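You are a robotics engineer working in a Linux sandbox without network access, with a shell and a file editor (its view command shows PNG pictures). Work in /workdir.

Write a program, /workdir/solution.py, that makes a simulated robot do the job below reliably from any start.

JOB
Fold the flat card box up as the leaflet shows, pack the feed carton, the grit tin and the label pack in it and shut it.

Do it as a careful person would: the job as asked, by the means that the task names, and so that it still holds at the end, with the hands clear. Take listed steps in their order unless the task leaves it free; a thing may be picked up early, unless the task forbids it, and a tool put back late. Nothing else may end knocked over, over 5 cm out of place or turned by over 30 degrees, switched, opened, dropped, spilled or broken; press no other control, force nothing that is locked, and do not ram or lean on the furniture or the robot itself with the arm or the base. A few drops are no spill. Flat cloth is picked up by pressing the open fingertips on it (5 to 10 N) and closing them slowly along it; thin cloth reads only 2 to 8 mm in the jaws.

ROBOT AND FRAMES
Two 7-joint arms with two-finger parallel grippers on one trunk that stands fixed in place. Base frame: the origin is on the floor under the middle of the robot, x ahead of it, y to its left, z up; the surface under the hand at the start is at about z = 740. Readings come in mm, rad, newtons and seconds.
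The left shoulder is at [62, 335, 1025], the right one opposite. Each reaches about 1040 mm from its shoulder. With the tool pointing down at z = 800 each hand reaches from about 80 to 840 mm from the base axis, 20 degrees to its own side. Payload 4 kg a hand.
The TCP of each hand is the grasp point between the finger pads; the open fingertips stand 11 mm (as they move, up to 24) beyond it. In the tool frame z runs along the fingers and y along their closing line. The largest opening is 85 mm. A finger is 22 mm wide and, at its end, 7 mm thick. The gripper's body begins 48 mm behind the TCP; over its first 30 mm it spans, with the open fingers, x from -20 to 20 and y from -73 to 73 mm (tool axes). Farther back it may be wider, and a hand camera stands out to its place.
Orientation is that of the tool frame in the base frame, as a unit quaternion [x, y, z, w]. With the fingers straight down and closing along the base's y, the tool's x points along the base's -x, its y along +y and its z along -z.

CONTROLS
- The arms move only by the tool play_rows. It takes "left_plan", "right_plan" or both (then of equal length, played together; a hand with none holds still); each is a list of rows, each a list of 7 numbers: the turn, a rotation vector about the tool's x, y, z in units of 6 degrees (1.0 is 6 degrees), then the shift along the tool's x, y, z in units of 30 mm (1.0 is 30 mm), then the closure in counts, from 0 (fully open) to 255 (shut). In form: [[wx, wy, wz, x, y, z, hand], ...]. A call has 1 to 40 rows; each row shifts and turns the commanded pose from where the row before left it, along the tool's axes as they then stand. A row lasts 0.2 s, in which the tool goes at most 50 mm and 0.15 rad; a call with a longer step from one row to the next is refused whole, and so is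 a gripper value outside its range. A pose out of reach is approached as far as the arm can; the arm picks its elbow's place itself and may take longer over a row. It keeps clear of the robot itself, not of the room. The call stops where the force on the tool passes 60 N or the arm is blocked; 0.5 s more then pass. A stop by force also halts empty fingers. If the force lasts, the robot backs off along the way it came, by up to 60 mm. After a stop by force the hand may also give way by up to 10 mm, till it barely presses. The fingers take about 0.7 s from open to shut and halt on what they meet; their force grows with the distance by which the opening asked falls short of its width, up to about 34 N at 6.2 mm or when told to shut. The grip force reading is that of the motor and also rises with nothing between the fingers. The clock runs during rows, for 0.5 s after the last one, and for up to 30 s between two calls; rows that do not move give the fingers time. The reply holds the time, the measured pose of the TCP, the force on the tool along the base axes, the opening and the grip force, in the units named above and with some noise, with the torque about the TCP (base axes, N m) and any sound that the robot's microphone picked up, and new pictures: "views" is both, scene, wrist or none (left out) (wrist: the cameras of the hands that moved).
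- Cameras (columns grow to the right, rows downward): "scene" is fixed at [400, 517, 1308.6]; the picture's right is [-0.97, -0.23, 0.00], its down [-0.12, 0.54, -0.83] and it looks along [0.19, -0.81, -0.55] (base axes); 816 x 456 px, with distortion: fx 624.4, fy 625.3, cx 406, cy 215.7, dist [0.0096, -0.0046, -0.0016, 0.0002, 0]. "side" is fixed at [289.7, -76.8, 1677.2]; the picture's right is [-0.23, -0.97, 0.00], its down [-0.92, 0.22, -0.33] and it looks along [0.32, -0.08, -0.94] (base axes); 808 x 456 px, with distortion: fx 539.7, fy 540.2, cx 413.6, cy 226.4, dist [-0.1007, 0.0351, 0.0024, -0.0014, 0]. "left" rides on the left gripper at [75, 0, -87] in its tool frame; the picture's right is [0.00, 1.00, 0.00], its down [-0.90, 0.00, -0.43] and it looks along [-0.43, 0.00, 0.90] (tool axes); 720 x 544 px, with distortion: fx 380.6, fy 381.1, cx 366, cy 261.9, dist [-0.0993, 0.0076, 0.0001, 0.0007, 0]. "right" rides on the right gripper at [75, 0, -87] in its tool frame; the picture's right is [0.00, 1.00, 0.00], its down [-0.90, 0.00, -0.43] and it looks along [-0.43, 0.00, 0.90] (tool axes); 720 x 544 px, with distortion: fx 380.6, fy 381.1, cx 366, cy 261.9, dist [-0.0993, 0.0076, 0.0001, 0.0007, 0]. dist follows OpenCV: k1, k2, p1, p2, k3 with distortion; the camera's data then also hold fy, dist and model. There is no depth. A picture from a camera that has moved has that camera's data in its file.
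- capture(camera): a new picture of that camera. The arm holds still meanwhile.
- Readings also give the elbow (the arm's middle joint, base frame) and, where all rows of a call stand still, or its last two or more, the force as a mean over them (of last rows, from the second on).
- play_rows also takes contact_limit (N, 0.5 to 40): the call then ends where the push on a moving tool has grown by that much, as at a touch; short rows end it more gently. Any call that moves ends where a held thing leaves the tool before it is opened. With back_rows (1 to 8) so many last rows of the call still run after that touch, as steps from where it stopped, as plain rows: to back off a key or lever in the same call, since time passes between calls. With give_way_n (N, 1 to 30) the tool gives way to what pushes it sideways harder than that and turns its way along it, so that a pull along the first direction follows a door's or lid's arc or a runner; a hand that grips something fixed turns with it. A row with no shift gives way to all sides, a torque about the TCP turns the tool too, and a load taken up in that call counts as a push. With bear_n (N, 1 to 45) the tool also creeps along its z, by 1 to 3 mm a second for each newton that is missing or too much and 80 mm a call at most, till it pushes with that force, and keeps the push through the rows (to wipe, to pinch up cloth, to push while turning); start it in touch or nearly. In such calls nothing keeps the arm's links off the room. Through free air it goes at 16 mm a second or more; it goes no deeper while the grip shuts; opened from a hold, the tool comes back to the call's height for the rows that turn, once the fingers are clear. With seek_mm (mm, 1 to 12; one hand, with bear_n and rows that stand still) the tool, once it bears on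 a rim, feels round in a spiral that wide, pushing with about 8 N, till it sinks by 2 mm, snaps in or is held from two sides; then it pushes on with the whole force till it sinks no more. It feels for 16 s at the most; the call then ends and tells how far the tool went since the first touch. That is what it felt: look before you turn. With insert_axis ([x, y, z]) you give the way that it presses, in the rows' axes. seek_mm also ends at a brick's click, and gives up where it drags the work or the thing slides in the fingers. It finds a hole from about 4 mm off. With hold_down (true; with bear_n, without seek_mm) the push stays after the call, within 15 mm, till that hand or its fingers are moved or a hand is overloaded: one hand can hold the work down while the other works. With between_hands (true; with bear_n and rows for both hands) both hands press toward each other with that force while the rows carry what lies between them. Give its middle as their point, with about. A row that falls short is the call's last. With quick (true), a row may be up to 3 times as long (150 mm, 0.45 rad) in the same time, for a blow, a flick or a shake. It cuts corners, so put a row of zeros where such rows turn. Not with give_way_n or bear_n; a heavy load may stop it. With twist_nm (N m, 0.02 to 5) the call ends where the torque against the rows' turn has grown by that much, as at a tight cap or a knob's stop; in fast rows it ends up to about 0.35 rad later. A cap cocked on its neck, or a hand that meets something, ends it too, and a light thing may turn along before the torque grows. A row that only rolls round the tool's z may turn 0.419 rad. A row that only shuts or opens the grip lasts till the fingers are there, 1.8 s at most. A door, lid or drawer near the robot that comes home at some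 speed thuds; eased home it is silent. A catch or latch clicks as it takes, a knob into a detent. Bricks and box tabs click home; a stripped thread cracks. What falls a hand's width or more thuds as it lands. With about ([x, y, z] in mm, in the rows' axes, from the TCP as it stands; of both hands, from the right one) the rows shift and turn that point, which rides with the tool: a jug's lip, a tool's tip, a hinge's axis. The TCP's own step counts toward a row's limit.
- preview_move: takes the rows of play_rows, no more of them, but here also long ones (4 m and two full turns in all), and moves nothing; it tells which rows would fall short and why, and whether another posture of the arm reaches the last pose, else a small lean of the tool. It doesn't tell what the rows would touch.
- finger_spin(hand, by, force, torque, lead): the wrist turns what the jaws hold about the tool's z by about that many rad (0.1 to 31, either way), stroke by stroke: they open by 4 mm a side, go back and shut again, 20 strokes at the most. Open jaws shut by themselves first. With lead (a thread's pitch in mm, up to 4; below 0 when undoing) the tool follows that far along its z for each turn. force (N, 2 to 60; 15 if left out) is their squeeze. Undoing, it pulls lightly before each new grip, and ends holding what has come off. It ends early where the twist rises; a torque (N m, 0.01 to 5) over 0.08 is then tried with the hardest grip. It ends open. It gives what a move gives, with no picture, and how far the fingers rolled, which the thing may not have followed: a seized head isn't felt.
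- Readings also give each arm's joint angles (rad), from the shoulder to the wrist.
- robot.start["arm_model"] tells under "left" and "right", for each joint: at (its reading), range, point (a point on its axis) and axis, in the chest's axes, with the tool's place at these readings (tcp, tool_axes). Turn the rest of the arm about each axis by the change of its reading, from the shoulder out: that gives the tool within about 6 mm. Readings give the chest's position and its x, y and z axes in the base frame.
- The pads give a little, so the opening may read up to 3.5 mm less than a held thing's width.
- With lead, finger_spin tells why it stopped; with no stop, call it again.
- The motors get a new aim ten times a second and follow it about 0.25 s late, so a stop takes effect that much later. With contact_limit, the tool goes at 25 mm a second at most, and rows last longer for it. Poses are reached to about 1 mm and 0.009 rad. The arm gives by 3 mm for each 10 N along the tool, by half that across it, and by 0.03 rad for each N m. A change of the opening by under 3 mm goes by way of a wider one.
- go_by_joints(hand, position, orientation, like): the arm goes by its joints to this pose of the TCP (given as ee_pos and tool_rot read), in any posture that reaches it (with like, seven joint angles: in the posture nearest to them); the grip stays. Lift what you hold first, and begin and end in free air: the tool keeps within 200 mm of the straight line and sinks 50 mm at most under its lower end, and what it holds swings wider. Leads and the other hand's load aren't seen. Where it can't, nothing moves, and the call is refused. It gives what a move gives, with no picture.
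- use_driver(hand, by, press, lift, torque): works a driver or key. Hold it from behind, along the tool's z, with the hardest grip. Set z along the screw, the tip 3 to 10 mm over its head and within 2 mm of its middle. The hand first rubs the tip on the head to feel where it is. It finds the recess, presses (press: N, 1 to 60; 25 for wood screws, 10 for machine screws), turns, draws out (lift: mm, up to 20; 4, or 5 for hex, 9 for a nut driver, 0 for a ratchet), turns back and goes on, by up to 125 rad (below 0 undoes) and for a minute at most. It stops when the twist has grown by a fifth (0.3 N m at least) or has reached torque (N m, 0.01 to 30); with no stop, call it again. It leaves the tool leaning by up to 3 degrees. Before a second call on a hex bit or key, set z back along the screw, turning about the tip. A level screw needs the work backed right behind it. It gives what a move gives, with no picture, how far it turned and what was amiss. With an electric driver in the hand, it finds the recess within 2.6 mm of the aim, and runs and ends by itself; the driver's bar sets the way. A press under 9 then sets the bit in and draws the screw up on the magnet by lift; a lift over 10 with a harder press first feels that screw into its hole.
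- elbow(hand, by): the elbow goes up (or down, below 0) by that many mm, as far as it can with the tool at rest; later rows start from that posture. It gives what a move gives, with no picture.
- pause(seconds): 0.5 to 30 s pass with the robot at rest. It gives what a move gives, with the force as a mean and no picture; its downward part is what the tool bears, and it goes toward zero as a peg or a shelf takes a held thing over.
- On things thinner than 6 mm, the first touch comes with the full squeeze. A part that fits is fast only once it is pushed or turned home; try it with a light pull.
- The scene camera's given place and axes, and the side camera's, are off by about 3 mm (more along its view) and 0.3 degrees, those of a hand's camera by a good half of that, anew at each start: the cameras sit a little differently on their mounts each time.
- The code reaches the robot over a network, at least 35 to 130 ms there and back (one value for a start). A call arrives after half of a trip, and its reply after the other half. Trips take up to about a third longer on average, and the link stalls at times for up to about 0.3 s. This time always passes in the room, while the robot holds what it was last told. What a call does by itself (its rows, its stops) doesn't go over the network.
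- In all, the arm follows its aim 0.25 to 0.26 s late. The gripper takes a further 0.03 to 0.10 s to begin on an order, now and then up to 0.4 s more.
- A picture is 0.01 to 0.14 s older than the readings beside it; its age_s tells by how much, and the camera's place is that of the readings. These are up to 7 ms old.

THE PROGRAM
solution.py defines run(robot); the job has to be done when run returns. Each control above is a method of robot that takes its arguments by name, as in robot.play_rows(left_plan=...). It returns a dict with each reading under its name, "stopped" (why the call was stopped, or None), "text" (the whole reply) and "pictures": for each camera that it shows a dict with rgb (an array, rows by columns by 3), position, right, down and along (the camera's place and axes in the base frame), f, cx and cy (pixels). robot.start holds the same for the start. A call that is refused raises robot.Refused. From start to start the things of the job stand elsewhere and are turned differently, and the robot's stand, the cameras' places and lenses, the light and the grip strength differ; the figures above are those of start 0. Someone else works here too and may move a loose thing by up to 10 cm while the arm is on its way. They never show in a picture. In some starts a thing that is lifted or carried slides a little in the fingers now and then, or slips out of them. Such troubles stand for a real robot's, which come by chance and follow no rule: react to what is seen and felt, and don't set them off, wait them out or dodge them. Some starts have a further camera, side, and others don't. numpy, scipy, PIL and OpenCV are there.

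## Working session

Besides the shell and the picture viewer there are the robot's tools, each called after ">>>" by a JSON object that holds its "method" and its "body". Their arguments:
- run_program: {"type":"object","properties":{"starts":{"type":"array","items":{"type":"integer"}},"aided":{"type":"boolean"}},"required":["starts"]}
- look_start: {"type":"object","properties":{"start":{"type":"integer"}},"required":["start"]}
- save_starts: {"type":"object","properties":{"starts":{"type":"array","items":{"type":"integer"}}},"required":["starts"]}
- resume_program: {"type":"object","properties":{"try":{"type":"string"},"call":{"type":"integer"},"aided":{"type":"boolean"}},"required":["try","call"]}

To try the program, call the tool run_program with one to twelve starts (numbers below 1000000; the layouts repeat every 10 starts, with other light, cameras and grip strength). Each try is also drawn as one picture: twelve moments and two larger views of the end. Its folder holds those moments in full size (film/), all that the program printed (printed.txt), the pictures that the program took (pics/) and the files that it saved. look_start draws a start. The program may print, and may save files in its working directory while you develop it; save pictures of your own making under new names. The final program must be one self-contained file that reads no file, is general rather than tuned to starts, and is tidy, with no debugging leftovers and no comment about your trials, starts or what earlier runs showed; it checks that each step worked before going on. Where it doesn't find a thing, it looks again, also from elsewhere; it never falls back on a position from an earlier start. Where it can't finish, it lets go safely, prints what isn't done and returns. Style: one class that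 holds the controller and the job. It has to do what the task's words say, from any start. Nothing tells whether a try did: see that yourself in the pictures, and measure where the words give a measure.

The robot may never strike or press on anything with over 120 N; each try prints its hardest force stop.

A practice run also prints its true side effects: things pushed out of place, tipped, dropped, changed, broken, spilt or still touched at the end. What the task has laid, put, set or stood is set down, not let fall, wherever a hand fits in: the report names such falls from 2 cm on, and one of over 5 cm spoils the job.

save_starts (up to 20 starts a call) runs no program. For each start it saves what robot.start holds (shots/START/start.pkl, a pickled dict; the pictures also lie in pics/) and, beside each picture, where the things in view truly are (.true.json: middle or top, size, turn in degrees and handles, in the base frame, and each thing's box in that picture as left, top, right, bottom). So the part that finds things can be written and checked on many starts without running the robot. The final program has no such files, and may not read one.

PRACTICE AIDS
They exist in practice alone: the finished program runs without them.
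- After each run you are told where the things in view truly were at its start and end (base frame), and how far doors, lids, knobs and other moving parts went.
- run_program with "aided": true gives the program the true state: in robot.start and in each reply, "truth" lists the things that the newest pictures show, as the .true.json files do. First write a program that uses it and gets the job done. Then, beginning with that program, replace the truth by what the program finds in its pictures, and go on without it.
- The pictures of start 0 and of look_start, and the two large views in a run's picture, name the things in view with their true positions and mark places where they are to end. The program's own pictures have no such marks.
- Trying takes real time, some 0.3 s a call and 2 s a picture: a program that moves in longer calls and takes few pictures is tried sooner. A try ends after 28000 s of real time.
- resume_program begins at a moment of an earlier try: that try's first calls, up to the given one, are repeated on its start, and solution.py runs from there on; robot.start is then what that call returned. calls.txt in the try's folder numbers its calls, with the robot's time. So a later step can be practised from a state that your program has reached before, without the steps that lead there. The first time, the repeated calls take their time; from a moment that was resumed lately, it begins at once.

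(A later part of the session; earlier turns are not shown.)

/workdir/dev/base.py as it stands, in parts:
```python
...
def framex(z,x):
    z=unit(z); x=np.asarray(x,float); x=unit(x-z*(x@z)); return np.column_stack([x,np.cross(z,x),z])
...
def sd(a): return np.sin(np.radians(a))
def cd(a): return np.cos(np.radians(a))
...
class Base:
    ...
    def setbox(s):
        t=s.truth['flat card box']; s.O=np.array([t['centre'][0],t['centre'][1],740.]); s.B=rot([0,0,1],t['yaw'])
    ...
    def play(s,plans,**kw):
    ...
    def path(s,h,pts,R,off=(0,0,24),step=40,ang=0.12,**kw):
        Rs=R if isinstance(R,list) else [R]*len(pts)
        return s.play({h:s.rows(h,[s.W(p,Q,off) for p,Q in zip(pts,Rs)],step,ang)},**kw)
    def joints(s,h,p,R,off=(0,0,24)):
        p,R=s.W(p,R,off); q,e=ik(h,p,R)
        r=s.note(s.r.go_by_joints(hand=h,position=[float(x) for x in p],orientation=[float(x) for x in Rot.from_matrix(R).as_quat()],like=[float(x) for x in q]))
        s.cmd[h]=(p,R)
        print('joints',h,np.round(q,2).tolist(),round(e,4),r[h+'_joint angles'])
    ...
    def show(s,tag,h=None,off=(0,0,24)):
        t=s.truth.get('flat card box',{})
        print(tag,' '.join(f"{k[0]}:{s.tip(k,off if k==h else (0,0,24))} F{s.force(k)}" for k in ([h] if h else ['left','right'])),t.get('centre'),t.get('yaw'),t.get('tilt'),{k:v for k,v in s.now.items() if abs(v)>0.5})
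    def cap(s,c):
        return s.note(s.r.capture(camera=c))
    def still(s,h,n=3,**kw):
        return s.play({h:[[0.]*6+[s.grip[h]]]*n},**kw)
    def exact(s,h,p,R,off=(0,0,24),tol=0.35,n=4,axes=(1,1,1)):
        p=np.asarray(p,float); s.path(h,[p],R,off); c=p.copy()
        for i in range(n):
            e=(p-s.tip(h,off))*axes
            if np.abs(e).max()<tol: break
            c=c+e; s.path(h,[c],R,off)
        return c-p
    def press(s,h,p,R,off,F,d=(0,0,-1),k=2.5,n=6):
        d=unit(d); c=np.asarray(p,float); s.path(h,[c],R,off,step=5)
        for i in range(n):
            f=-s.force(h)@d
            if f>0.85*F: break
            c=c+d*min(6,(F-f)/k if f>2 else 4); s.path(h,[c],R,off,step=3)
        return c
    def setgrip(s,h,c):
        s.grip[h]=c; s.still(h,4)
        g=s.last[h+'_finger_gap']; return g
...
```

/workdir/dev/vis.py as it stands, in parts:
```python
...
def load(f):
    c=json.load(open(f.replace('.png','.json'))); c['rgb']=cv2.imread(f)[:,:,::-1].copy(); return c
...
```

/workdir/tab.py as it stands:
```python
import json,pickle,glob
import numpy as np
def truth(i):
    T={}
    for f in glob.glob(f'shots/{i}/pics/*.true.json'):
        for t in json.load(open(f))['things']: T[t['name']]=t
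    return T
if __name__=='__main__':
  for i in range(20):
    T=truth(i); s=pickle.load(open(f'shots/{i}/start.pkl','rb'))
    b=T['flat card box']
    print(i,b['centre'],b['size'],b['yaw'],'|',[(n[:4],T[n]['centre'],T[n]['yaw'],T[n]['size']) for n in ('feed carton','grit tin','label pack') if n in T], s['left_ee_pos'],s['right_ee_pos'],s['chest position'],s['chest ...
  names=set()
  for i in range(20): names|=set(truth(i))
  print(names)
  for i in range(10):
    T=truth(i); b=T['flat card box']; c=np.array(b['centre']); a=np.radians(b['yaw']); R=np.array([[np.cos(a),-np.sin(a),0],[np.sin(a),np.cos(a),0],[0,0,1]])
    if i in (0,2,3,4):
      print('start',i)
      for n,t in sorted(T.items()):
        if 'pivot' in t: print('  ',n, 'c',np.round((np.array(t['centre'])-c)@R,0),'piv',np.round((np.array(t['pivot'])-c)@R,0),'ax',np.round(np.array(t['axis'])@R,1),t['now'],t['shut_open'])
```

```bash
cd /workdir; cat dev/e13.py; echo ------; cat dev/e12.py; echo -----; cat dev/e11.py
```

```text
def run(robot):
    b=Base(robot); b.setbox(); O,B=b.O,b.B
    b.O=np.zeros(3); b.B=np.eye(3)
    b.setgrip('right',255); b.setgrip('left',255)
    z=(0,0,0)
    b.joints('left',[520,30,1100],framex([0,-sd(62),-cd(62)],[0,0,-1]),z)
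    b.joints('right',[520,-200,940],framex([0,0,-1],[1,0,0]),z); b.cap('left'); print(b.pose('right'))
    b.path('right',[[520,-200,940]],framex([0,0,-1],[0,1,0]),z); b.cap('left'); print(b.pose('right'))
    b.setgrip('right',0); b.cap('left'); b.setgrip('right',255)
    b.joints('left',[500,300,1000],framex([0,0,-1],[0,-1,0]),z)
    b.O,b.B=O,B
    for gr,F,tilt in ((255,8,0),(255,25,0),(0,20,0),(0,20,35)):
        b.setbox()
        g=b.setgrip('right',gr); R=framex([0,sd(tilt),-cd(tilt)],[0,1,0]); off=(-11 if tilt else 0,0,ext(g))
        b.path('right',[[0,0,30]],R,off)
        c=b.press('right',[0,0,5],R,off,F); b.show('press','right',off)
        b.path('right',[c+[0,40,0]],R,off,step=5); b.show('drag','right',off)
        b.path('right',[c+[0,0,0]],R,off,step=5); b.show('back','right',off)
        if gr==0:
            b.path('right',[c],rot([0,0,1],-8)@R,off,step=10,ang=0.03); b.show('turn','right',off)
        b.path('right',[c+[0,0,30]],b.B.T@b.cmd['right'][1],off,step=20); b.show('up','right',off)
------
def run(robot):
    b=Base(robot); b.setbox(); O,B=b.O,b.B
    b.O=np.zeros(3); b.B=np.eye(3)
    b.setgrip('right',255); b.setgrip('left',255)
    z=(0,0,0)
    RLc=framex([0,-cd(25.5),sd(25.5)],[0,0,1])
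    RLc=framex([0,-cd(10),-sd(10)],[0,0,1])
    RLc=framex([0,-1,0],[0,0,1])
    b.joints('left',[520,30,1100],framex([0,-sd(62),-cd(62)],[0,0,-1]),z)
    b.joints('right',[520,-200,1000],framex([0,0,-1],[1,0,0]),z); b.cap('left')
    b.path('right',[[520,-200,1000]],framex([0,0,-1],[0,1,0]),z); b.cap('left')
    b.setgrip('right',0); b.cap('left'); b.setgrip('right',255)
    b.joints('left',[520,150,1000],framex([0,-sd(45),-cd(45)],[0,-1,0]),z)
    b.joints('right',[520,-50,1000],framex([0,sd(15),-cd(15)],[0,-1,0]),z)
    for y in range(0,141,10):
        r=b.path('right',[[520,y,1000]],framex([0,sd(15),-cd(15)],[0,-1,0]),z); b.show(f'{y}')
        if 'short' in r['text'] or r['stopped']: break
    b.cap('side')
    b.path('right',[[520,-150,1000]],framex([0,sd(15),-cd(15)],[0,-1,0]),z)
    b.path('left',[[500,300,1000]],framex([0,0,-1],[0,-1,0]),z)
    b.O,b.B=O,B
    g=b.setgrip('right',0); R=framex([0,0,-1],[1,0,0]); off=(0,0,11)
    b.joints('right',[0,40,100],R,off)
    c=b.press('right',[0,40,5],R,off,10); b.show('press','right',off)
    b.path('right',[c+[0,-120,0]],R,off,step=10); b.show('drag','right',off)
    b.path('right',[c+[0,-120,0]],rot([0,0,1],-35)@R,off,step=10,ang=0.05); b.show('turn','right',off)
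    b.path('right',[c+[0,-120,100]],rot([0,0,1],-35)@R,off,step=20); b.show('up','right',off)
-----
def run(robot):
    b=Base(robot); b.setbox()
    y=-10
    R=rot([0,1,0],-10)@framex([0,sd(15),-cd(15)],[0,1,0]); off=(-11,7,24)
    def P(a,r): return np.array([-81.5-r*cd(a)-1.5*sd(a),y,1.5+r*sd(a)-1.5*cd(a)])
    def go(aa,r,show=True):
        b.path('right',[P(a,r) for a in aa],R,off,step=6); b.still('right'); th=b.now['left side']; Fv=b.force('right')
        print(aa[-1],th,f'Ft {-Fv[0]*sd(th)-Fv[2]*cd(th):.1f}')
    go([70],60); go([40],60); go([40],38)
    for top in (100,120,135,150,165):
        go(list(range(50,top,10))+[top],38); go(list(range(top,39,-10)),38)
    robot.pause(seconds=10); b.still('right'); b.show('later','right',off)
    robot.pause(seconds=30); b.still('right'); b.show('later','right',off)
    robot.pause(seconds=30); b.still('right'); b.show('later','right',off)
    b.cap('side')
```

View /workdir/start0/pics/000_scene.png

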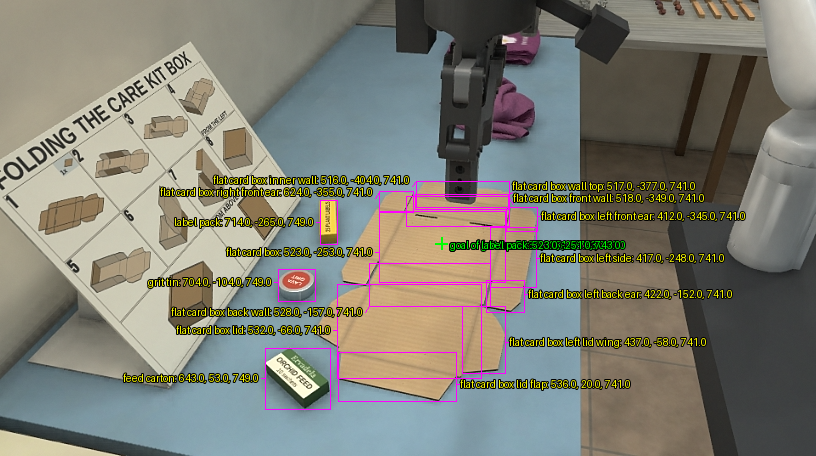

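```bash
cd /workdir; for i in 7 8 9 10; do echo "--- e$i"; cat dev/e$i.py; done; ls pics /tmp/*.png 2>/dev/null; python3 tab.py | head -60
```

```text
--- e7
def run(robot):
    b=Base(robot); b.setbox()
    b.cap('right'); b.cap('left'); b.show('x')
    print(b.bpose('right'), b.last['right_finger_gap'],b.last['right_torque'])
    R=framex([0,sd(25),-cd(25)],[0,1,0])
    print(np.degrees(Rot.from_matrix(b.bpose('right')[1]@R.T).as_rotvec()))
--- e8
def run(robot):
    b=Base(robot); b.setbox()
    RL=framex([0,-sd(35),-cd(35)],[1,0,0])
    b.path('left',[b.tip('left')+[0,0,10],[0,30,15]],RL)
    c=b.press('left',[0,30,5],RL,(0,0,24),25); b.show('hold')
    b.path('right',[b.tip('right')+[0,0,30]],b.bpose('right')[1])
    g=b.setgrip('right',130); print('gap',g)
    b.setbox(); y=-25; w=g/2+3.5
    n=np.array([1.,0,0]); 
    def pose(xa,za,xb,zb,phi):
        dy=np.sqrt((2*w)**2-(xa-xb)**2-(za-zb)**2)
        A=np.array([xa,y+w,za]); Bp=np.array([xb,y+w-dy,zb])
        yd=unit(Bp-A); z=n*sd(phi)-np.array([0,0,cd(phi)]); z=unit(z-yd*(z@yd))
        return A,np.column_stack([np.cross(yd,z),yd,z])
    off=(11,-w,ext(g))
    offB=(11,w,ext(g))
    A,R=pose(-136,0.5,-140,2,0); print(R)
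    b.path('right',[A+[0,0,20]],R,off)
    bias=b.exact('right',A,R,off); b.show('down','right',off)
    d=6.5
    def go(*ks):
        ps=[pose(*k) for k in ks]
        b.path('right',[p[0]+bias for p in ps],[p[1] for p in ps],off,step=3,ang=0.05); b.still('right')
        th=b.now['left side']; F=b.force('right')
        b.show(f'{np.round(ks[-1],1)} Ft {-F[0]*sd(th)-F[2]*cd(th):.1f} Fr {-F[0]*cd(th)+F[2]*sd(th):.1f} B {b.tip("right",offB)}','right',off)
    go((-130+d,0.5,-134+d,2,1.5))
    go((-130+d,7.5,-134+d,1.0,1.5))
    go((-132+d,7.5,-132+d,1.0,2))
    go((-135+d,7.5,-130+d,1.0,2))
    b.cap('right')
    for a in range(14,140,8):
        r=48.5-d-min(a-10,30)*0.2; a2=a-7
        xb=-81.5-r*cd(a2); zb=1+r*sd(a2)-2
        go((xb-5,zb+6.5,xb,zb,min(25,a-8)))
        if b.now['left side']<3: break
    b.cap('side')
    b.path('right',[[-150,y,50]],b.bpose('right')[1],off,step=10); b.show('released','right',off)
    robot.pause(seconds=5); b.still('right'); b.show('later','right',off)
    robot.pause(seconds=30); b.still('right'); b.show('later','right',off)
--- e9
def run(robot):
    b=Base(robot); b.setbox()
    RL=framex([0,-sd(40),-cd(40)],[1,0,0])
    b.path('left',[b.tip('left')+[0,0,10],[30,50,15]],RL)
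    c=b.press('left',[30,50,5],RL,(0,0,24),30); b.show('hold')
    b.path('right',[b.tip('right')+[0,0,30]],b.bpose('right')[1])
    g=b.setgrip('right',0); print('gap',g)
    y=-10
    for lean,phi,F in ((15,6,10),(15,8,16)):
        b.setbox()
        R=rot([0,1,0],-phi)@framex([0,sd(lean),-cd(lean)],[0,1,0]); off=(-11,-g/2,ext(g))
        b.path('right',[[-140,y,20]],R,off)
        bias=b.exact('right',[-134,y,1.2],R,off); b.show('down','right',off)
        c=b.press('right',bias+[-128,y,1.0],R,off,F,d=(1,0,0),k=1.5); print(c,bias); b.show('push','right',off)
        print(np.degrees(Rot.from_matrix(b.bpose('right')[1]@R.T).as_rotvec()),b.last['right_finger_gap'])
        b.cap('right')
        t=b.tip('right',off); d=c-t; b.setbox(); t=b.tip('right',off); c=t+d
        for a in range(5,140,5):
            p=np.array([-81.5-48.5*cd(a),y,48.5*sd(a)+t[2]])
            b.path('right',[p+[d[0]*cd(a),d[1],d[2]-0.3*d[0]*sd(a)]],R,off); b.still('right'); th=b.now['left side']; Fv=b.force('right')
            b.show(f'a {a} Ft {-Fv[0]*sd(th)-Fv[2]*cd(th):.1f} Fr {-Fv[0]*cd(th)+Fv[2]*sd(th):.1f}','right',off)
            if th<a/2-2 or a>=60: break
        b.path('right',[[-140,y,40]],R,off,step=10); b.show('released','right',off)
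        if th>30: break
    robot.pause(seconds=5); b.still('right'); b.show('later','right',off)
--- e10
def run(robot):
    b=Base(robot); b.setbox()
    b.grip['left']=255
    b.setgrip('right',255)
    y=-10
    R=rot([0,1,0],-10)@framex([0,sd(15),-cd(15)],[0,1,0]); off=(-11,7,24)
    b.path('right',[[-140,y,20]],R,off)
    bias=b.exact('right',[-135,y,3],R,off); b.show('down','right',off)
    def P(a,r): return bias+[-81.5-r*cd(a)-1.5*sd(a),y,1.5+r*sd(a)-1.5*cd(a)]
    def go(a,r):
        b.path('right',[P(a,r)],R,off,step=4); b.still('right'); th=b.now['left side']; Fv=b.force('right')
        b.show(f'a {a} Ft {-Fv[0]*sd(th)-Fv[2]*cd(th):.1f} Fr {-Fv[0]*cd(th)+Fv[2]*sd(th):.1f}','right',off)
    go(5,44); go(12,42); go(20,40); go(30,40); go(45,40); go(60,40); go(30,45); go(60,40); go(75,40); go(90,40); go(70,40); go(50,40); go(70,40); go(90,40);go(105,40); go(120,40); go(110,40); go(100,40); go(90,40); go(70,40)
    robot.pause(seconds=10); b.still('right'); b.show('later','right',off)
    robot.pause(seconds=30); b.still('right'); b.show('later','right',off)
    robot.pause(seconds=30); b.still('right'); b.show('later','right',off)
    b.cap('side')
pics:
leaf.png
m.png
rect013.png
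rect017.png
sides.png
0 [523.0, -253.0, 741.0] [163.0, 143.0, 3.0] -3.0 | [('feed', [643.0, 53.0, 749.0], 148.0, [75.0, 36.0, 18.0]), ('grit', [704.0, -104.0, 749.0], -10.0, [50.0, 50.0, 18.0]), ('labe', [714.0, -265.0, 749.0], -71.0, [100.0, 26.0, 18.0])] [450.5, 91.3, 1079.8] [429.9, -333.2, 1068.1] [0.1, -0.1, 1024.7] [1.0, 0.0004, 0.0]
1 [533.0, -49.0, 741.0] [163.0, 143.0, 3.0] 9.0 | [('feed', [764.0, 108.0, 749.0], 61.0, [75.0, 36.0, 18.0]), ('grit', [709.0, 216.0, 749.0], 13.0, [50.0, 50.0, 18.0]), ('labe', [724.0, -26.0, 749.0], -91.0, [100.0, 26.0, 18.0])] [472.6, 268.0, 1060.2] [523.5, -145.6, 979.3] [0.1, -0.1, 1024.6] [1.0, 0.0004, 0.0]
2 [658.0, -100.0, 741.0] [163.0, 143.0, 3.0] -178.0 | [('feed', [669.0, 166.0, 749.0], 99.0, [75.0, 36.0, 18.0]), ('grit', [774.0, 182.0, 749.0], 176.0, [50.0, 50.0, 18.0]), ('labe', [832.0, 28.0, 749.0], 89.0, [100.0, 26.0, 18.0])] [509.0, 190.4, 997.8] [483.6, -248.0, 990.4] [-0.1, -0.1, 1024.7] [1.0, 0.0, 0.0]
3 [645.0, -249.0, 741.0] [163.0, 143.0, 3.0] -176.0 | [('feed', [709.0, 132.0, 749.0], 33.0, [75.0, 36.0, 18.0]), ('grit', [650.0, 24.0, 749.0], 1.0, [50.0, 50.0, 18.0]), ('labe', [797.0, -161.0, 749.0], 92.0, [100.0, 26.0, 18.0])] [532.4, 109.6, 983.9] [532.2, -331.8, 991.7] [-0.1, -0.1, 1024.8] [1.0, 0.0004, 0.0]
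4 [608.0, -64.0, 741.0] [163.0, 143.0, 3.0] 13.0 | [('feed', [746.0, 172.0, 749.0], 88.0, [75.0, 36.0, 18.0]), ('grit', [782.0, -36.0, 749.0], -80.0, [50.0, 50.0, 18.0]), ('labe', [676.0, -314.0, 749.0], -167.0, [100.0, 26.0, 18.0])] [513.2, 178.9, 998.4] [480.7, -253.5, 995.6] [0.1, -0.0, 1024.8] [1.0, 0.0, 0.0]
5 [512.0, -74.0, 741.0] [163.0, 143.0, 3.0] -18.0 | [('feed', [727.0, 192.0, 749.0], 67.0, [75.0, 36.0, 18.0]), ('grit', [739.0, 82.0, 749.0], -93.0, [50.0, 50.0, 18.0]), ('labe', [630.0, -259.0, 749.0], -81.0, [100.0, 26.0, 18.0])] [442.6, 125.1, 1043.4] [430.8, -160.2, 1073.2] [0.0, 0.2, 1024.8] [1.0, 0.0, 0.0]
6 [601.0, 90.0, 741.0] [163.0, 143.0, 3.0] 172.0 | [('feed', [792.0, 202.0, 749.0], -114.0, [75.0, 36.0, 18.0]), ('grit', [810.0, -68.0, 749.0], -93.0, [50.0, 50.0, 18.0]), ('labe', [732.0, -230.0, 749.0], -55.0, [100.0, 26.0, 18.0])] [541.9, 315.7, 990.8] [504.1, -202.9, 1037.3] [-0.0, 0.1, 1024.8] [1.0, 0.0, 0.0]
7 [576.0, -68.0, 741.0] [163.0, 143.0, 3.0] 175.0 | [('feed', [691.0, 177.0, 749.0], 178.0, [75.0, 36.0, 18.0]), ('grit', [774.0, -88.0, 749.0], -1.0, [50.0, 50.0, 18.0]), ('labe', [791.0, 111.0, 749.0], 71.0, [100.0, 26.0, 18.0])] [505.0, 200.2, 991.8] [490.5, -234.1, 1057.1] [-0.1, 0.0, 1024.8] [1.0, 0.0004, 0.0]
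8 [543.0, -9.0, 741.0] [163.0, 143.0, 3.0] 179.0 | [('feed', [729.0, 120.0, 749.0], 158.0, [75.0, 36.0, 18.0]), ('grit', [748.0, 40.0, 749.0], 23.0, [50.0, 50.0, 18.0]), ('labe', [741.0, -59.0, 749.0], 75.0, [100.0, 26.0, 18.0])] [488.5, 238.2, 1038.1] [441.0, -130.2, 1062.1] [-0.2, -0.2, 1024.8] [1.0, 0.0004, 0.0]
9 [470.0, 14.0, 741.0] [163.0, 143.0, 3.0] -179.0 | [('feed', [697.0, 65.0, 749.0], 150.0, [75.0, 36.0, 18.0]), ('grit', [661.0, -39.0, 749.0], -87.0, [50.0, 50.0, 18.0]), ('labe', [702.0, -180.0, 749.0], -69.0, [100.0, 26.0, 18.0])] [505.3, 200.0, 1047.9] [484.0, -247.6, 1065.8] [-0.0, 0.1, 1024.9] [1.0, 0.0004, 0.0]
10 [523.0, -253.0, 741.0] [163.0, 143.0, 3.0] -3.0 | [('feed', [643.0, 53.0, 749.0], 148.0, [75.0, 36.0, 18.0]), ('grit', [704.0, -104.0, 749.0], -10.0, [50.0, 50.0, 18.0]), ('labe', [714.0, -265.0, 749.0], -71.0, [100.0, 26.0, 18.0])] [451.2, 88.2, 1064.6] [458.6, -291.9, 1073.0] [0.1, -0.0, 1025.0] [1.0, 0.0004, 0.0]
11 [533.0, -49.0, 741.0] [163.0, 143.0, 3.0] 9.0 | [('feed', [764.0, 108.0, 749.0], 61.0, [75.0, 36.0, 18.0]), ('grit', [709.0, 216.0, 749.0], 13.0, [50.0, 50.0, 18.0]), ('labe', [724.0, -26.0, 749.0], -91.0, [100.0, 26.0, 18.0])] [546.6, 279.1, 975.1] [426.3, -172.7, 1077.9] [0.1, -0.0, 1024.8] [1.0, 0.0004, 0.0]
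12 [658.0, -100.0, 741.0] [163.0, 143.0, 3.0] -178.0 | [('feed', [669.0, 166.0, 749.0], 99.0, [75.0, 36.0, 18.0]), ('grit', [774.0, 182.0, 749.0], 176.0, [50.0, 50.0, 18.0]), ('labe', [832.0, 28.0, 749.0], 89.0, [100.0, 26.0, 18.0])] [481.4, 252.2, 1057.3] [429.3, -164.6, 1058.9] [-0.0, -0.1, 1024.9] [1.0, 0.0, 0.0]
13 [645.0, -249.0, 741.0] [163.0, 143.0, 3.0] -176.0 | [('feed', [709.0, 132.0, 749.0], 33.0, [75.0, 36.0, 18.0]), ('grit', [650.0, 24.0, 749.0], 1.0, [50.0, 50.0, 18.0]), ('labe', [797.0, -161.0, 749.0], 92.0, [100.0, 26.0, 18.0])] [526.9, 133.4, 972.9] [502.1, -399.7, 1008.3] [0.2, 0.0, 1024.9] [1.0, 0.0004, 0.0]
14 [608.0, -63.0, 741.0] [163.0, 143.0, 3.0] 13.0 | [('feed', [746.0, 172.0, 749.0], 88.0, [75.0, 36.0, 18.0]), ('grit', [782.0, -36.0, 749.0], -80.0, [50.0, 50.0, 18.0]), ('labe', [676.0, -314.0, 749.0], -167.0, [100.0, 26.0, 18.0])] [502.9, 206.0, 984.5] [476.6, -261.6, 1036.0] [0.2, 0.1, 1024.7] [1.0, 0.0004, 0.0]
15 [512.0, -74.0, 741.0] [163.0, 143.0, 3.0] -18.0 | [('feed', [727.0, 192.0, 749.0], 67.0, [75.0, 36.0, 18.0]), ('grit', [739.0, 83.0, 749.0], -93.0, [50.0, 50.0, 18.0]), ('labe', [630.0, -259.0, 749.0], -81.0, [100.0, 26.0, 18.0])] [491.7, 231.1, 1069.6] [470.6, -272.0, 1078.6] [0.0, -0.1, 1024.7] [1.0, 0.0004, 0.0]
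16 [601.0, 90.0, 741.0] [163.0, 143.0, 3.0] 172.0 | [('feed', [792.0, 202.0, 749.0], -114.0, [75.0, 36.0, 18.0]), ('grit', [811.0, -68.0, 749.0], -93.0, [50.0, 50.0, 18.0]), ('labe', [732.0, -230.0, 749.0], -55.0, [100.0, 26.0, 18.0])] [486.7, 241.3, 993.1] [502.3, -208.0, 1055.3] [-0.2, 0.0, 1024.9] [1.0, 0.0004, 0.0]
17 [576.0, -68.0, 741.0] [163.0, 143.0, 3.0] 175.0 | [('feed', [691.0, 177.0, 749.0], 178.0, [75.0, 36.0, 18.0]), ('grit', [774.0, -88.0, 749.0], -1.0, [50.0, 50.0, 18.0]), ('labe', [791.0, 111.0, 749.0], 71.0, [100.0, 26.0, 18.0])] [423.0, 180.4, 1077.5] [502.1, -208.2, 1058.1] [-0.1, 0.1, 1024.8] [1.0, 0.0004, 0.0]
18 [543.0, -9.0, 741.0] [163.0, 143.0, 3.0] 179.0 | [('feed', [729.0, 120.0, 749.0], 158.0, [75.0, 36.0, 18.0]), ('grit', [748.0, 40.0, 749.0], 23.0, [50.0, 50.0, 18.0]), ('labe', [741.0, -59.0, 749.0], 75.0, [100.0, 26.0, 18.0])] [498.3, 216.6, 1028.5] [426.5, -172.0, 1076.7] [-0.1, -0.1, 1024.9] [1.0, 0.0004, 0.0]
19 [470.0, 14.0, 741.0] [163.0, 143.0, 3.0] -179.0 | [('feed', [697.0, 64.0, 749.0], 150.0, [75.0, 36.0, 18.0]), ('grit', [661.0, -39.0, 749.0], -87.0, [50.0, 50.0, 18.0]), ('labe', [702.0, -180.0, 749.0], -69.0, [100.0, 26.0, 18.0])] [432.7, 155.4, 1081.7] [502.6, -206.4, 987.7] [0.1, 0.1, 1024.9] [1.0, 0.0, 0.0]
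{'flat card box back wall', 'flat card box right back ear', 'flat card box left front ear', 'label pack', 'feed carton', 'flat card box front wall', 'red tray', 'flat card box lid flap', 'flat card box left back ear', 'flat card box inside', 'flat card box', 'flat card box left lid wing', 'flat card box right lid wing', 'flat card box right front ear', 'flat card box right side', 'flat card box inner wall', 'flat card box lid', 'flat card box wall top', 'grit tin', 'flat card box left side'}
start 0
   flat card box back wall c [-0. 96.  0.] piv [-1. 72.  0.] ax [1. 0. 0.] -0.0 [90.0, 0.0]
   flat card box front wall c [  0. -96.   0.] piv [ -0. -72.   0.] ax [-1. -0.  0.] -0.0 [90.0, 0.0]
   flat card box inner wall c [   1. -151.    0.] piv [   1. -127.    0.] ax [-1. -0.  0.] 0.0 [90.0, 0.0]
   flat card box left back ear c [-106.   96.    0.] piv [-107.   68.    0.] ax [1. 0. 0.] 0.0 [90.0, 0.0]
   flat card box left front ear c [-106.  -98.    0.] piv [-107.  -69.    0.] ax [-1. -0.  0.] -0.0 [90.0, 0.0]
   flat card box left lid wing c [-96. 190.   0.] piv [-78. 187.   0.] ax [-0.  1.  0.] 0.0 [90.0, 0.0]
   flat card box left side c [-106.   -1.    0.] piv [-82.  -0.   0.] ax [-0.  1.  0.] -0.0 [90.0, 0.0]
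   flat card box lid c [ -1. 187.   0.] piv [ -0. 120.   0.] ax [1. 0. 0.] -0.0 [90.0, 0.0]
   flat card box lid flap c [ -1. 273.   0.] piv [ -1. 253.   0.] ax [1. 0. 0.] 0.0 [90.0, 0.0]
   flat card box right front ear c [106. -97.   0.] piv [107. -68.   0.] ax [-1. -0.  0.] -0.0 [90.0, 0.0]
   flat card box wall top c [   0. -124.    0.] piv [   0. -120.    0.] ax [-1. -0.  0.] -0.0 [90.0, 0.0]
start 2
   flat card box back wall c [ 1. 97.  0.] piv [ 1. 72.  0.] ax [ 1. -0.  0.] -0.0 [90.0, 0.0]
   flat card box front wall c [ -0. -96.   0.] piv [  1. -71.   0.] ax [-1.  0.  0.] -0.0 [90.0, 0.0]
   flat card box inner wall c [  -0. -151.    0.] piv [  -0. -127.    0.] ax [-1.  0.  0.] 0.0 [90.0, 0.0]
   flat card box left lid wing c [-94. 191.   0.] piv [-75. 188.   0.] ax [0. 1. 0.] 0.0 [90.0, 0.0]
   flat card box lid c [  2. 188.   0.] piv [  1. 121.   0.] ax [ 1. -0.  0.] 0.0 [90.0, 0.0]
   flat card box lid flap c [  2. 274.   0.] piv [  2. 254.   0.] ax [ 1. -0.  0.] 0.0 [90.0, 0.0]
   flat card box right back ear c [107.  95.   0.] piv [107.  68.   0.] ax [ 1. -0.  0.] 0.0 [90.0, 0.0]
   flat card box right front ear c [106. -98.   0.] piv [107. -69.   0.] ax [-1.  0.  0.] -0.0 [90.0, 0.0]
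   flat card box right lid wing c [ 97. 190.   0.] piv [ 79. 187.   0.] ax [-0. -1.  0.] 0.0 [90.0, 0.0]
   flat card box right side c [107.  -1.   0.] piv [82.  0.  0.] ax [-0. -1.  0.] -0.0 [90.0, 0.0]
   flat card box wall top c [  -0. -124.    0.] piv [  -0. -120.    0.] ax [-1.  0.  0.] -0.0 [90.0, 0.0]
start 3
   flat card box back wall c [ 1. 96.  0.] piv [-0. 71.  0.] ax [ 1. -0.  0.] -0.0 [90.0, 0.0]
   flat card box front wall c [ -1. -96.   0.] piv [ -1. -72.   0.] ax [-1.  0.  0.] -0.0 [90.0, 0.0]
   flat card box inner wall c [  -2. -152.    0.] piv [  -1. -127.    0.] ax [-1.  0.  0.] 0.0 [90.0, 0.0]
   flat card box left back ear c [-106.   97.    0.] piv [-106.   69.    0.] ax [ 1. -0.  0.] 0.0 [90.0, 0.0]
   flat card box lid c [  1. 187.   0.] piv [  0. 120.   0.] ax [ 1. -0.  0.] 0.0 [90.0, 0.0]
   flat card box lid flap c [  2. 274.   0.] piv [  2. 253.   0.] ax [ 1. -0.  0.] 0.0 [90.0, 0.0]
   flat card box right back ear c [107.  95.   0.] piv [107.  67.   0.] ax [ 1. -0.  0.] 0.0 [90.0, 0.0]
   flat card box right front ear c [105. -99.   0.] piv [106. -70.   0.] ax [-1.  0.  0.] -0.0 [90.0, 0.0]
   flat card box right lid wing c [ 96. 190.   0.] piv [ 78. 186.   0.] ax [-0. -1.  0.] 0.0 [90.0, 0.0]
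   flat card box right side c [106.  -1.   0.] piv [81. -1.  0.] ax [-0. -1.  0.] -0.0 [90.0, 0.0]
   flat card box wall top c [  -1. -124.    0.] piv [  -0. -121.    0.] ax [-1.  0.  0.] -0.0 [90.0, 0.0]
start 4
   flat card box back wall c [ 1. 96.  0.] piv [ 0. 72.  0.] ax [ 1. -0.  0.] -0.0 [90.0, 0.0]
   flat card box front wall c [  1. -96.   0.] piv [  1. -71.   0.] ax [-1.  0.  0.] -0.0 [90.0, 0.0]
```

View /workdir/pics/leaf.png

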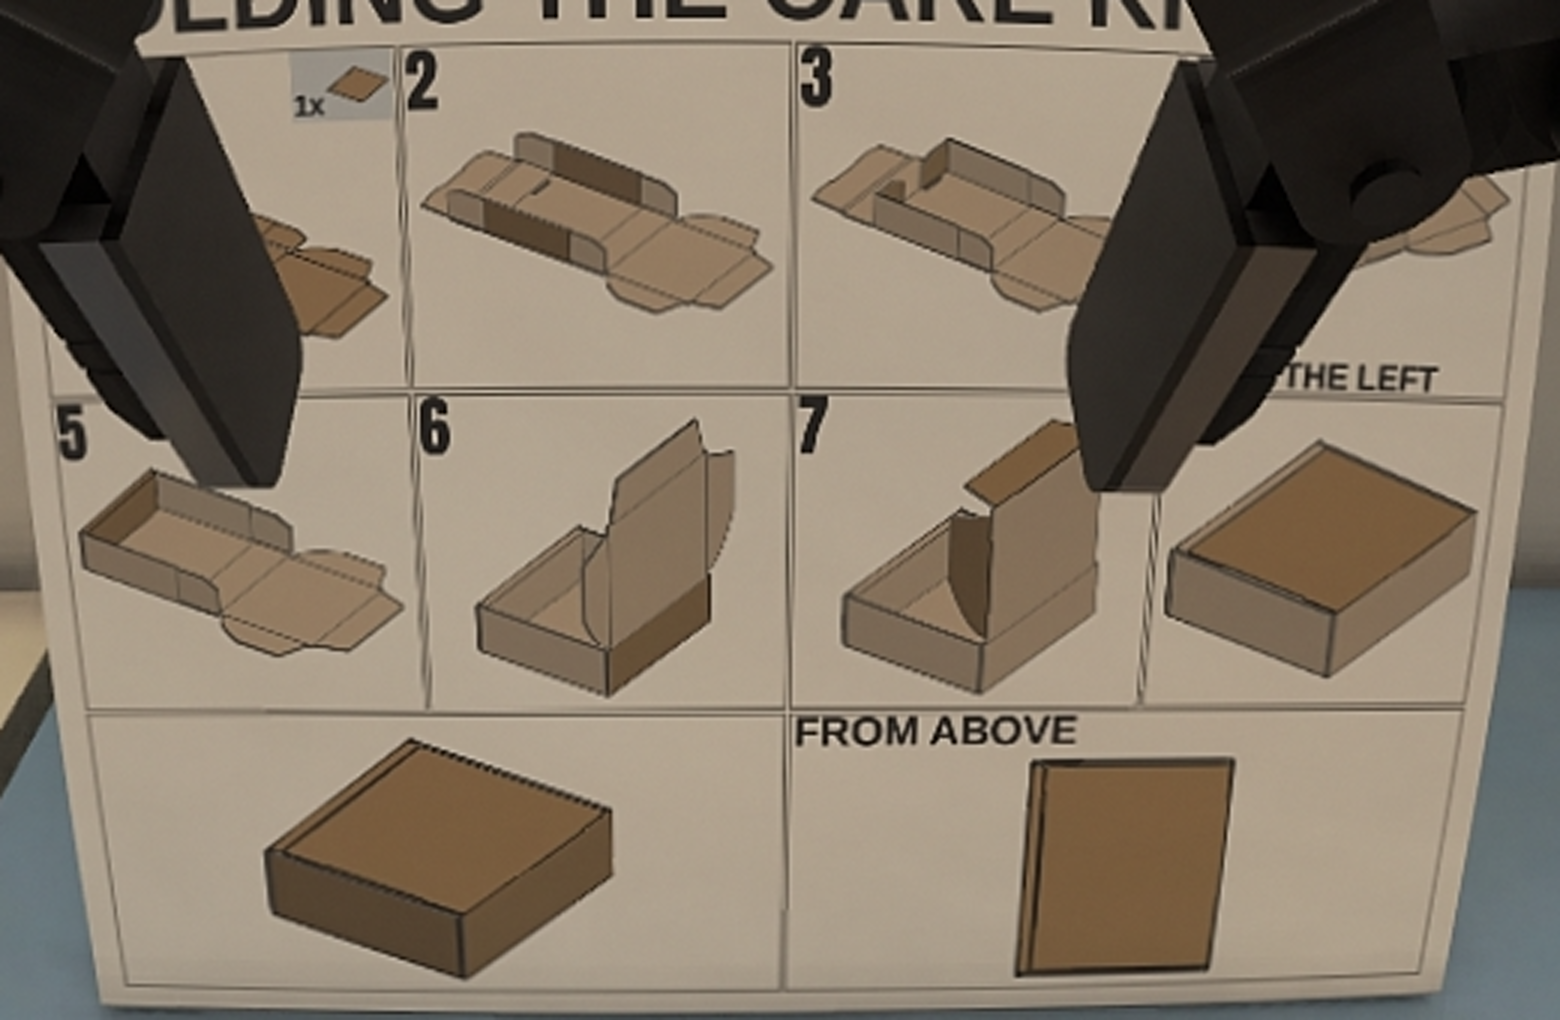

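```bash
cd /workdir; cat runs/011_start1/printed.txt | cut -c1-220 | head -60; cat runs/010_start1/printed.txt | cut -c1-220 | head -40; python3 -c "
import json
for t in json.load(open('shots/0/pics/000_side.true.json'))['things']: print(t)" | cut -c1-500 | head -30
```

```text
down r:[-135.1   -9.9    4.1] F[-0.2  0.1  0. ] [545.0, -53.0, 741.0] 10.0 0 {'left side': 2.9}
a 5 Ft 0.1 Fr 2.9 r:[-128.    -9.3    3.9] F[-2.9  0.5  0.1] [545.0, -53.0, 741.0] 10.0 0 {'left side': 3.3}
a 12 Ft 1.4 Fr 5.8 r:[-127.5   -9.6    7.5] F[-5.9  0.9 -0.6] [545.0, -53.0, 741.0] 10.0 0 {'left side': 7.6}
a 20 Ft 2.8 Fr 7.1 r:[-125.5   -9.8   11.2] F[-7.6 -0.9 -1.2] [545.0, -53.0, 741.0] 10.0 0 {'left side': 12.6}
a 30 Ft 3.3 Fr 6.7 r:[-123.3   -9.9   17.9] F[-7.4 -0.6 -0.7] [546.0, -53.0, 741.0] 11.0 0 {'left side': 20.7}
a 45 Ft 4.1 Fr 9.5 r:[-117.7  -10.1   27. ] F[-10.2  -2.4   1.8] [546.0, -53.0, 741.0] 11.0 0 {'left side': 33.2}
a 60 Ft 3.4 Fr 13.4 r:[-109.4  -10.1   36.7] F[-11.5  -1.8   7.7] [546.0, -53.0, 741.0] 11.0 0 {'left side': 48.1}
a 30 Ft 0.3 Fr 2.8 r:[-121.8  -10.2   23. ] F[-2.7 -0.2  1. ] [546.0, -53.0, 741.0] 11.0 0 {'left side': 26.1}
a 60 Ft 3.6 Fr 11.2 r:[-109.1  -10.2   36.6] F[-10.2  -1.4   5.9] [546.0, -53.0, 741.0] 11.0 0 {'left side': 48.0}
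a 75 Ft 3.1 Fr 13.0 r:[-96.9  -9.9  44.3] F[-8.1 -2.5 10.7] [546.0, -53.0, 741.0] 11.0 0 {'left side': 66.5}
a 90 Ft 2.4 Fr 12.1 r:[-83.7  -9.8  47.6] F[-3.8 -0.3 11.7] [546.0, -53.0, 741.0] 11.0 0 {'left side': 83.1}
a 70 Ft 1.8 Fr 10.2 r:[-98.8 -10.1  42.8] F[-6.1 -1.6  8.4] [546.0, -53.0, 741.0] 11.0 0 {'left side': 64.2}
a 50 Ft -0.3 Fr 9.6 r:[-112.5  -10.2   33.4] F[-6.6 -3.   6.9] [546.0, -53.0, 741.0] 11.0 0 {'left side': 44.1}
a 70 Ft 2.1 Fr 11.7 r:[-100.4  -10.1   42.3] F[-7.3 -1.9  9.3] [546.0, -53.0, 741.0] 11.0 0 {'left side': 62.0}
a 90 Ft 2.1 Fr 5.2 r:[-83.5  -9.6  43.4] F[-2.5 -0.8  5. ] [546.0, -53.0, 741.0] 11.0 0 {'left side': 85.6}
a 105 Ft 3.2 Fr 3.3 r:[-73.   -9.6  43.3] F[-2.6  1.8  3.8] [546.0, -53.0, 741.0] 11.0 0 {'left side': 99.1}
a 120 Ft 2.9 Fr 3.2 r:[-62.2  -9.5  39.2] F[-1.3 -0.1  4.1] [546.0, -53.0, 741.0] 11.0 0 {'left side': 114.6}
a 110 Ft 1.6 Fr 0.9 r:[-68.3  -9.7  41.1] F[-1.3 -0.3  1.3] [546.0, -53.0, 741.0] 11.0 0 {'left side': 107.0}
a 100 Ft 1.7 Fr 3.4 r:[-74.9  -9.7  42.6] F[-1.2  0.2  3.6] [546.0, -53.0, 741.0] 11.0 0 {'left side': 99.1}
a 90 Ft 0.9 Fr 2.9 r:[-82.4  -9.9  42.9] F[-0.8  0.5  2.9] [546.0, -53.0, 741.0] 11.0 0 {'left side': 90.5}
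a 70 Ft 1.0 Fr 2.9 r:[-96.2 -10.1  40.3] F[-1.8  0.3  2.5] [546.0, -53.0, 741.0] 11.0 0 {'left side': 73.9}
later r:[-96.2 -10.3  40.3] F[-0.5 -0.4  3.5] [546.0, -53.0, 741.0] 11.0 0 {'left side': 73.8}
later r:[-96.4 -10.4  40.3] F[-2.7 -0.9  3.4] [546.0, -53.0, 741.0] 11.0 0 {'left side': 73.8}
later r:[-96.4 -10.5  40.3] F[-2.3 -0.9  3.6] [546.0, -54.0, 741.0] 11.0 0 {'left side': 73.8}
hold l:[28.3 49.   4.9] F[-5.8  5.7 26.7] r:[-149.2   -6.7    6.2] F[-0.6  0.7 -0.1] [537.0, -53.0, 741.0] 9.0 0 {}
gap 85.2
down r:[-133.8   -9.7    0.9] F[-0.4 -0.1  0.5] [537.0, -54.0, 741.0] 9.0 0 {}
[-121.2   -9.7    0.2] [ 1.5  0.3 -0.8]
push r:[-128.4  -10.4    0.1] F[-9.2 -2.8  2.8] [538.0, -54.0, 741.0] 9.0 0 {}
[-0.   1.3  0.4] 85.7
a 5 Ft 0.8 Fr 7.8 r:[-128.3  -10.8    2.1] F[-7.8 -2.7 -0.5] [539.0, -54.0, 741.0] 9.0 0 {'left side': 2.4}
a 10 Ft 2.1 Fr 7.2 r:[-127.7  -11.     5.1] F[-7.4 -2.1 -1.4] [540.0, -54.0, 741.0] 9.0 0 {'left side': 5.7}
a 15 Ft 1.7 Fr 7.0 r:[-126.5  -11.     9.4] F[-7.2 -2.1 -0.4] [540.0, -54.0, 741.0] 9.0 0 {'left side': 10.4}
a 20 Ft 2.6 Fr 6.8 r:[-124.9  -11.1   13.2] F[-7.2 -1.5 -0.9] [541.0, -54.0, 741.0] 10.0 0 {'left side': 13.7}
a 25 Ft -0.2 Fr -0.8 r:[-119.    -9.9   19.6] F[ 0.8 -0.7  0.2] [541.0, -54.0, 741.0] 10.0 0 {}
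released r:[-140.   -11.    39.6] F[-0.2 -0.5 -0.3] [541.0, -54.0, 741.0] 10.0 0 {}
down r:[-134.4  -10.9    1.5] F[-0.5 -0.7  0. ] [541.0, -54.0, 741.0] 10.0 0 {}
[-116.4  -10.3    1.3] [-0.  -0.3  0.3]
push r:[-126.3  -11.9    0.9] F[-13.9  -2.6   4.2] [544.0, -53.0, 741.0] 10.0 0 {}
[-0.3  2.   0.5] 85.4
a 5 Ft -0.5 Fr 11.9 r:[-128.7  -12.3    2.5] F[-11.9  -5.    0.9] [545.0, -53.0, 741.0] 10.0 0 {'left side': 2.1}
a 10 Ft 1.1 Fr 11.8 r:[-128.2  -12.1    6.2] F[-11.8  -5.4   0.2] [545.0, -53.0, 741.0] 10.0 0 {'left side': 6.4}
a 15 Ft 2.4 Fr 10.6 r:[-126.9  -12.2   10.1] F[-10.9  -4.   -0.3] [545.0, -53.0, 741.0] 10.0 0 {'left side': 11.4}
a 20 Ft 3.1 Fr 10.1 r:[-125.8  -12.2   13.4] F[-10.6  -2.9  -0.4] [545.0, -53.0, 741.0] 10.0 0 {'left side': 15.0}
a 25 Ft 3.8 Fr 9.6 r:[-124.1  -11.6   18. ] F[-10.3  -3.6  -0.2] [546.0, -53.0, 741.0] 10.0 0 {'left side': 20.4}
a 30 Ft 0.4 Fr 0.3 r:[-114.8   -9.7   23.2] F[-0.3  0.4 -0.4] [546.0, -53.0, 741.0] 10.0 0 {'left side': 4.6}
released r:[-140.5  -11.5   40.1] F[ 0.4 -0.1  0.1] [546.0, -53.0, 741.0] 10.0 0 {'left side': 4.6}
later r:[-140.4  -11.1   39.6] F[-0.4  0.2  0. ] [545.0, -53.0, 741.0] 10.0 0 {'left side': 4.6}
{'name': 'flat card box', 'centre': [523.0, -253.0, 741.0], 'size': [163.0, 143.0, 3.0], 'yaw': -3.0, 'tilt': 0, 'foot_top_z': [740.0, 743.0], 'box': [432, 208, 530, 309]}
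{'name': 'feed carton', 'centre': [643.0, 53.0, 749.0], 'size': [75.0, 36.0, 18.0], 'yaw': 148.0, 'tilt': 0, 'foot_top_z': [740.0, 758.0], 'box': [283, 209, 318, 254]}
{'name': 'flat card box inside', 'top': [523.0, -251.0, 743.0], 'size': [136.0, 106.0], 'yaw': -3.0}
{'name': 'grit tin', 'centre': [704.0, -104.0, 749.0], 'size': [50.0, 50.0, 18.0], 'yaw': -10.0, 'tilt': 0, 'foot_top_z': [740.0, 758.0], 'box': [364, 169, 391, 197]}
{'name': 'label pack', 'centre': [714.0, -265.0, 749.0], 'size': [100.0, 26.0, 18.0], 'yaw': -71.0, 'tilt': 0, 'foot_top_z': [740.0, 758.0], 'box': [434, 141, 484, 181]}
{'name': 'flat card box left front ear', 'centre': [412.0, -345.0, 741.0], 'handles': [[421.0, -368.0, 741.0]], 'moves': 'turns', 'axis': [-1.0, 0.05, 0.0], 'pivot': [413.0, -316.0, 741.0], 'now': -0.0, 'shut_open': [90.0, 0.0], 'box': [529, 289, 566, 320]}
{'name': 'flat card box left side', 'centre': [417.0, -248.0, 741.0], 'moves': 'turns', 'axis': [0.05, 1.0, 0.0], 'pivot': [441.0, -249.0, 741.0], 'now': -0.0, 'shut_open': [90.0, 0.0], 'box': [452, 294, 536, 336]}
{'name': 'flat card box front wall', 'centre': [518.0, -349.0, 741.0], 'moves': 'turns', 'axis': [-1.0, 0.05, 0.0], 'pivot': [519.0, -325.0, 741.0], 'now': -0.0, 'shut_open': [90.0, 0.0], 'box': [508, 203, 557, 294]}
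{'name': 'flat card box wall top', 'centre': [517.0, -377.0, 741.0], 'moves': 'turns', 'axis': [-1.0, 0.05, 0.0], 'pivot': [517.0, -373.0, 741.0], 'now': -0.0, 'shut_open': [90.0, 0.0], 'box': [534, 205, 560, 287]}
{'name': 'flat card box inner wall', 'centre': [516.0, -404.0, 741.0], 'handles': [[515.0, -421.0, 741.0]], 'moves': 'turns', 'axis': [-1.0, 0.05, 0.0], 'pivot': [517.0, -380.0, 741.0], 'now': 0.0, 'shut_open': [90.0, 0.0], 'box': [537, 202, 584, 286]}
{'name': 'flat card box lid flap', 'centre': [536.0, 20.0, 741.0], 'handles': [[537.0, 33.0, 741.0]], 'moves': 'turns', 'axis': [1.0, -0.05, 0.0], 'pivot': [535.0, 0.0, 741.0], 'now': 0.0, 'shut_open': [90.0, 0.0], 'box': [314, 245, 346, 323]}
{'name': 'flat card box left lid wing', 'centre': [437.0, -58.0, 741.0], 'handles': [[423.0, -46.0, 741.0]], 'moves': 'turns', 'axis': [0.05, 1.0, 0.0], 'pivot': [455.0, -62.0, 741.0], 'now': 0.0, 'shut_open': [90.0, 0.0], 'box': [351, 312, 419, 346]}
{'name': 'flat card box left back ear', 'centre': [422.0, -152.0, 741.0], 'handles': [[433.0, -132.0, 741.0]], 'moves': 'turns', 'axis': [1.0, -0.05, 0.0], 'pivot': [420.0, -180.0, 741.0], 'now': 0.0, 'shut_open': [90.0, 0.0], 'box': [421, 310, 458, 339]}
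{'name': 'flat card box right front ear', 'centre': [624.0, -355.0, 741.0], 'handles': [[619.0, -378.0, 741.0]], 'moves': 'turns', 'axis': [-1.0, 0.05, 0.0], 'pivot': [626.0, -326.0, 741.0], 'now': -0.0, 'shut_open': [90.0, 0.0], 'box': [500, 183, 537, 207]}
{'name': 'flat card box lid', 'centre': [532.0, -66.0, 741.0], 'moves': 'turns', 'axis': [1.0, -0.05, 0.0], 'pivot': [529.0, -133.0, 741.0], 'now': -0.0, 'shut_open': [90.0, 0.0], 'box': [334, 229, 422, 326]}
{'name': 'flat card box back wall', 'centre': [528.0, -157.0, 741.0], 'moves': 'turns', 'axis': [1.0, -0.05, 0.0], 'pivot': [526.0, -181.0, 741.0], 'now': -0.0, 'shut_open': [90.0, 0.0], 'box': [406, 222, 450, 314]}
```

```bash
cd /workdir; cat > dev/e14.py <<'EOF'
def run(robot):
    b=Base(robot); b.setbox()
    b.setgrip('right',255); b.setgrip('left',255)
    RL=framex([0,-sd(40),-cd(40)],[1,0,0])
    b.joints('left',[0,15,120],RL)
    b.path('left',[[0,15,15]],RL)
    c=b.press('left',[0,15,8],RL,(0,0,24),38); b.show('hold')
    y=5
    R=framex([0,sd(15),-cd(15)],[0,-1,0]); print(R)
    sy=np.sign(R[0,1]); off=(11,7*sy,24)
    b.joints('right',[-140,y,120],R,off)
    b.setbox()
    b.path('right',[[-136,y,10]],R,off)
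    bias=b.exact('right',[-135,y,1.0],R,off); b.show('down','right',off)
    ax=[float(v) for v in R.T@np.array([1,0,0])]
    try:
        r=b.still('right',10,bear_n=14,insert_axis=ax); b.show('bear','right',off); print(r['text'])
    except robot.Refused as e:
        print('refused',e); return
    for k in range(8):
        rows=[[0,0,0]+[float(v) for v in R.T@np.array([0,0,1.0])/30]+[255]]*4
        r=b.play({'right':rows},bear_n=14,insert_axis=ax); b.show('lift','right',off)
    b.cap('right')
EOF
cat dev/base.py dev/e14.py > solution.py
```

```text
(no output)
```

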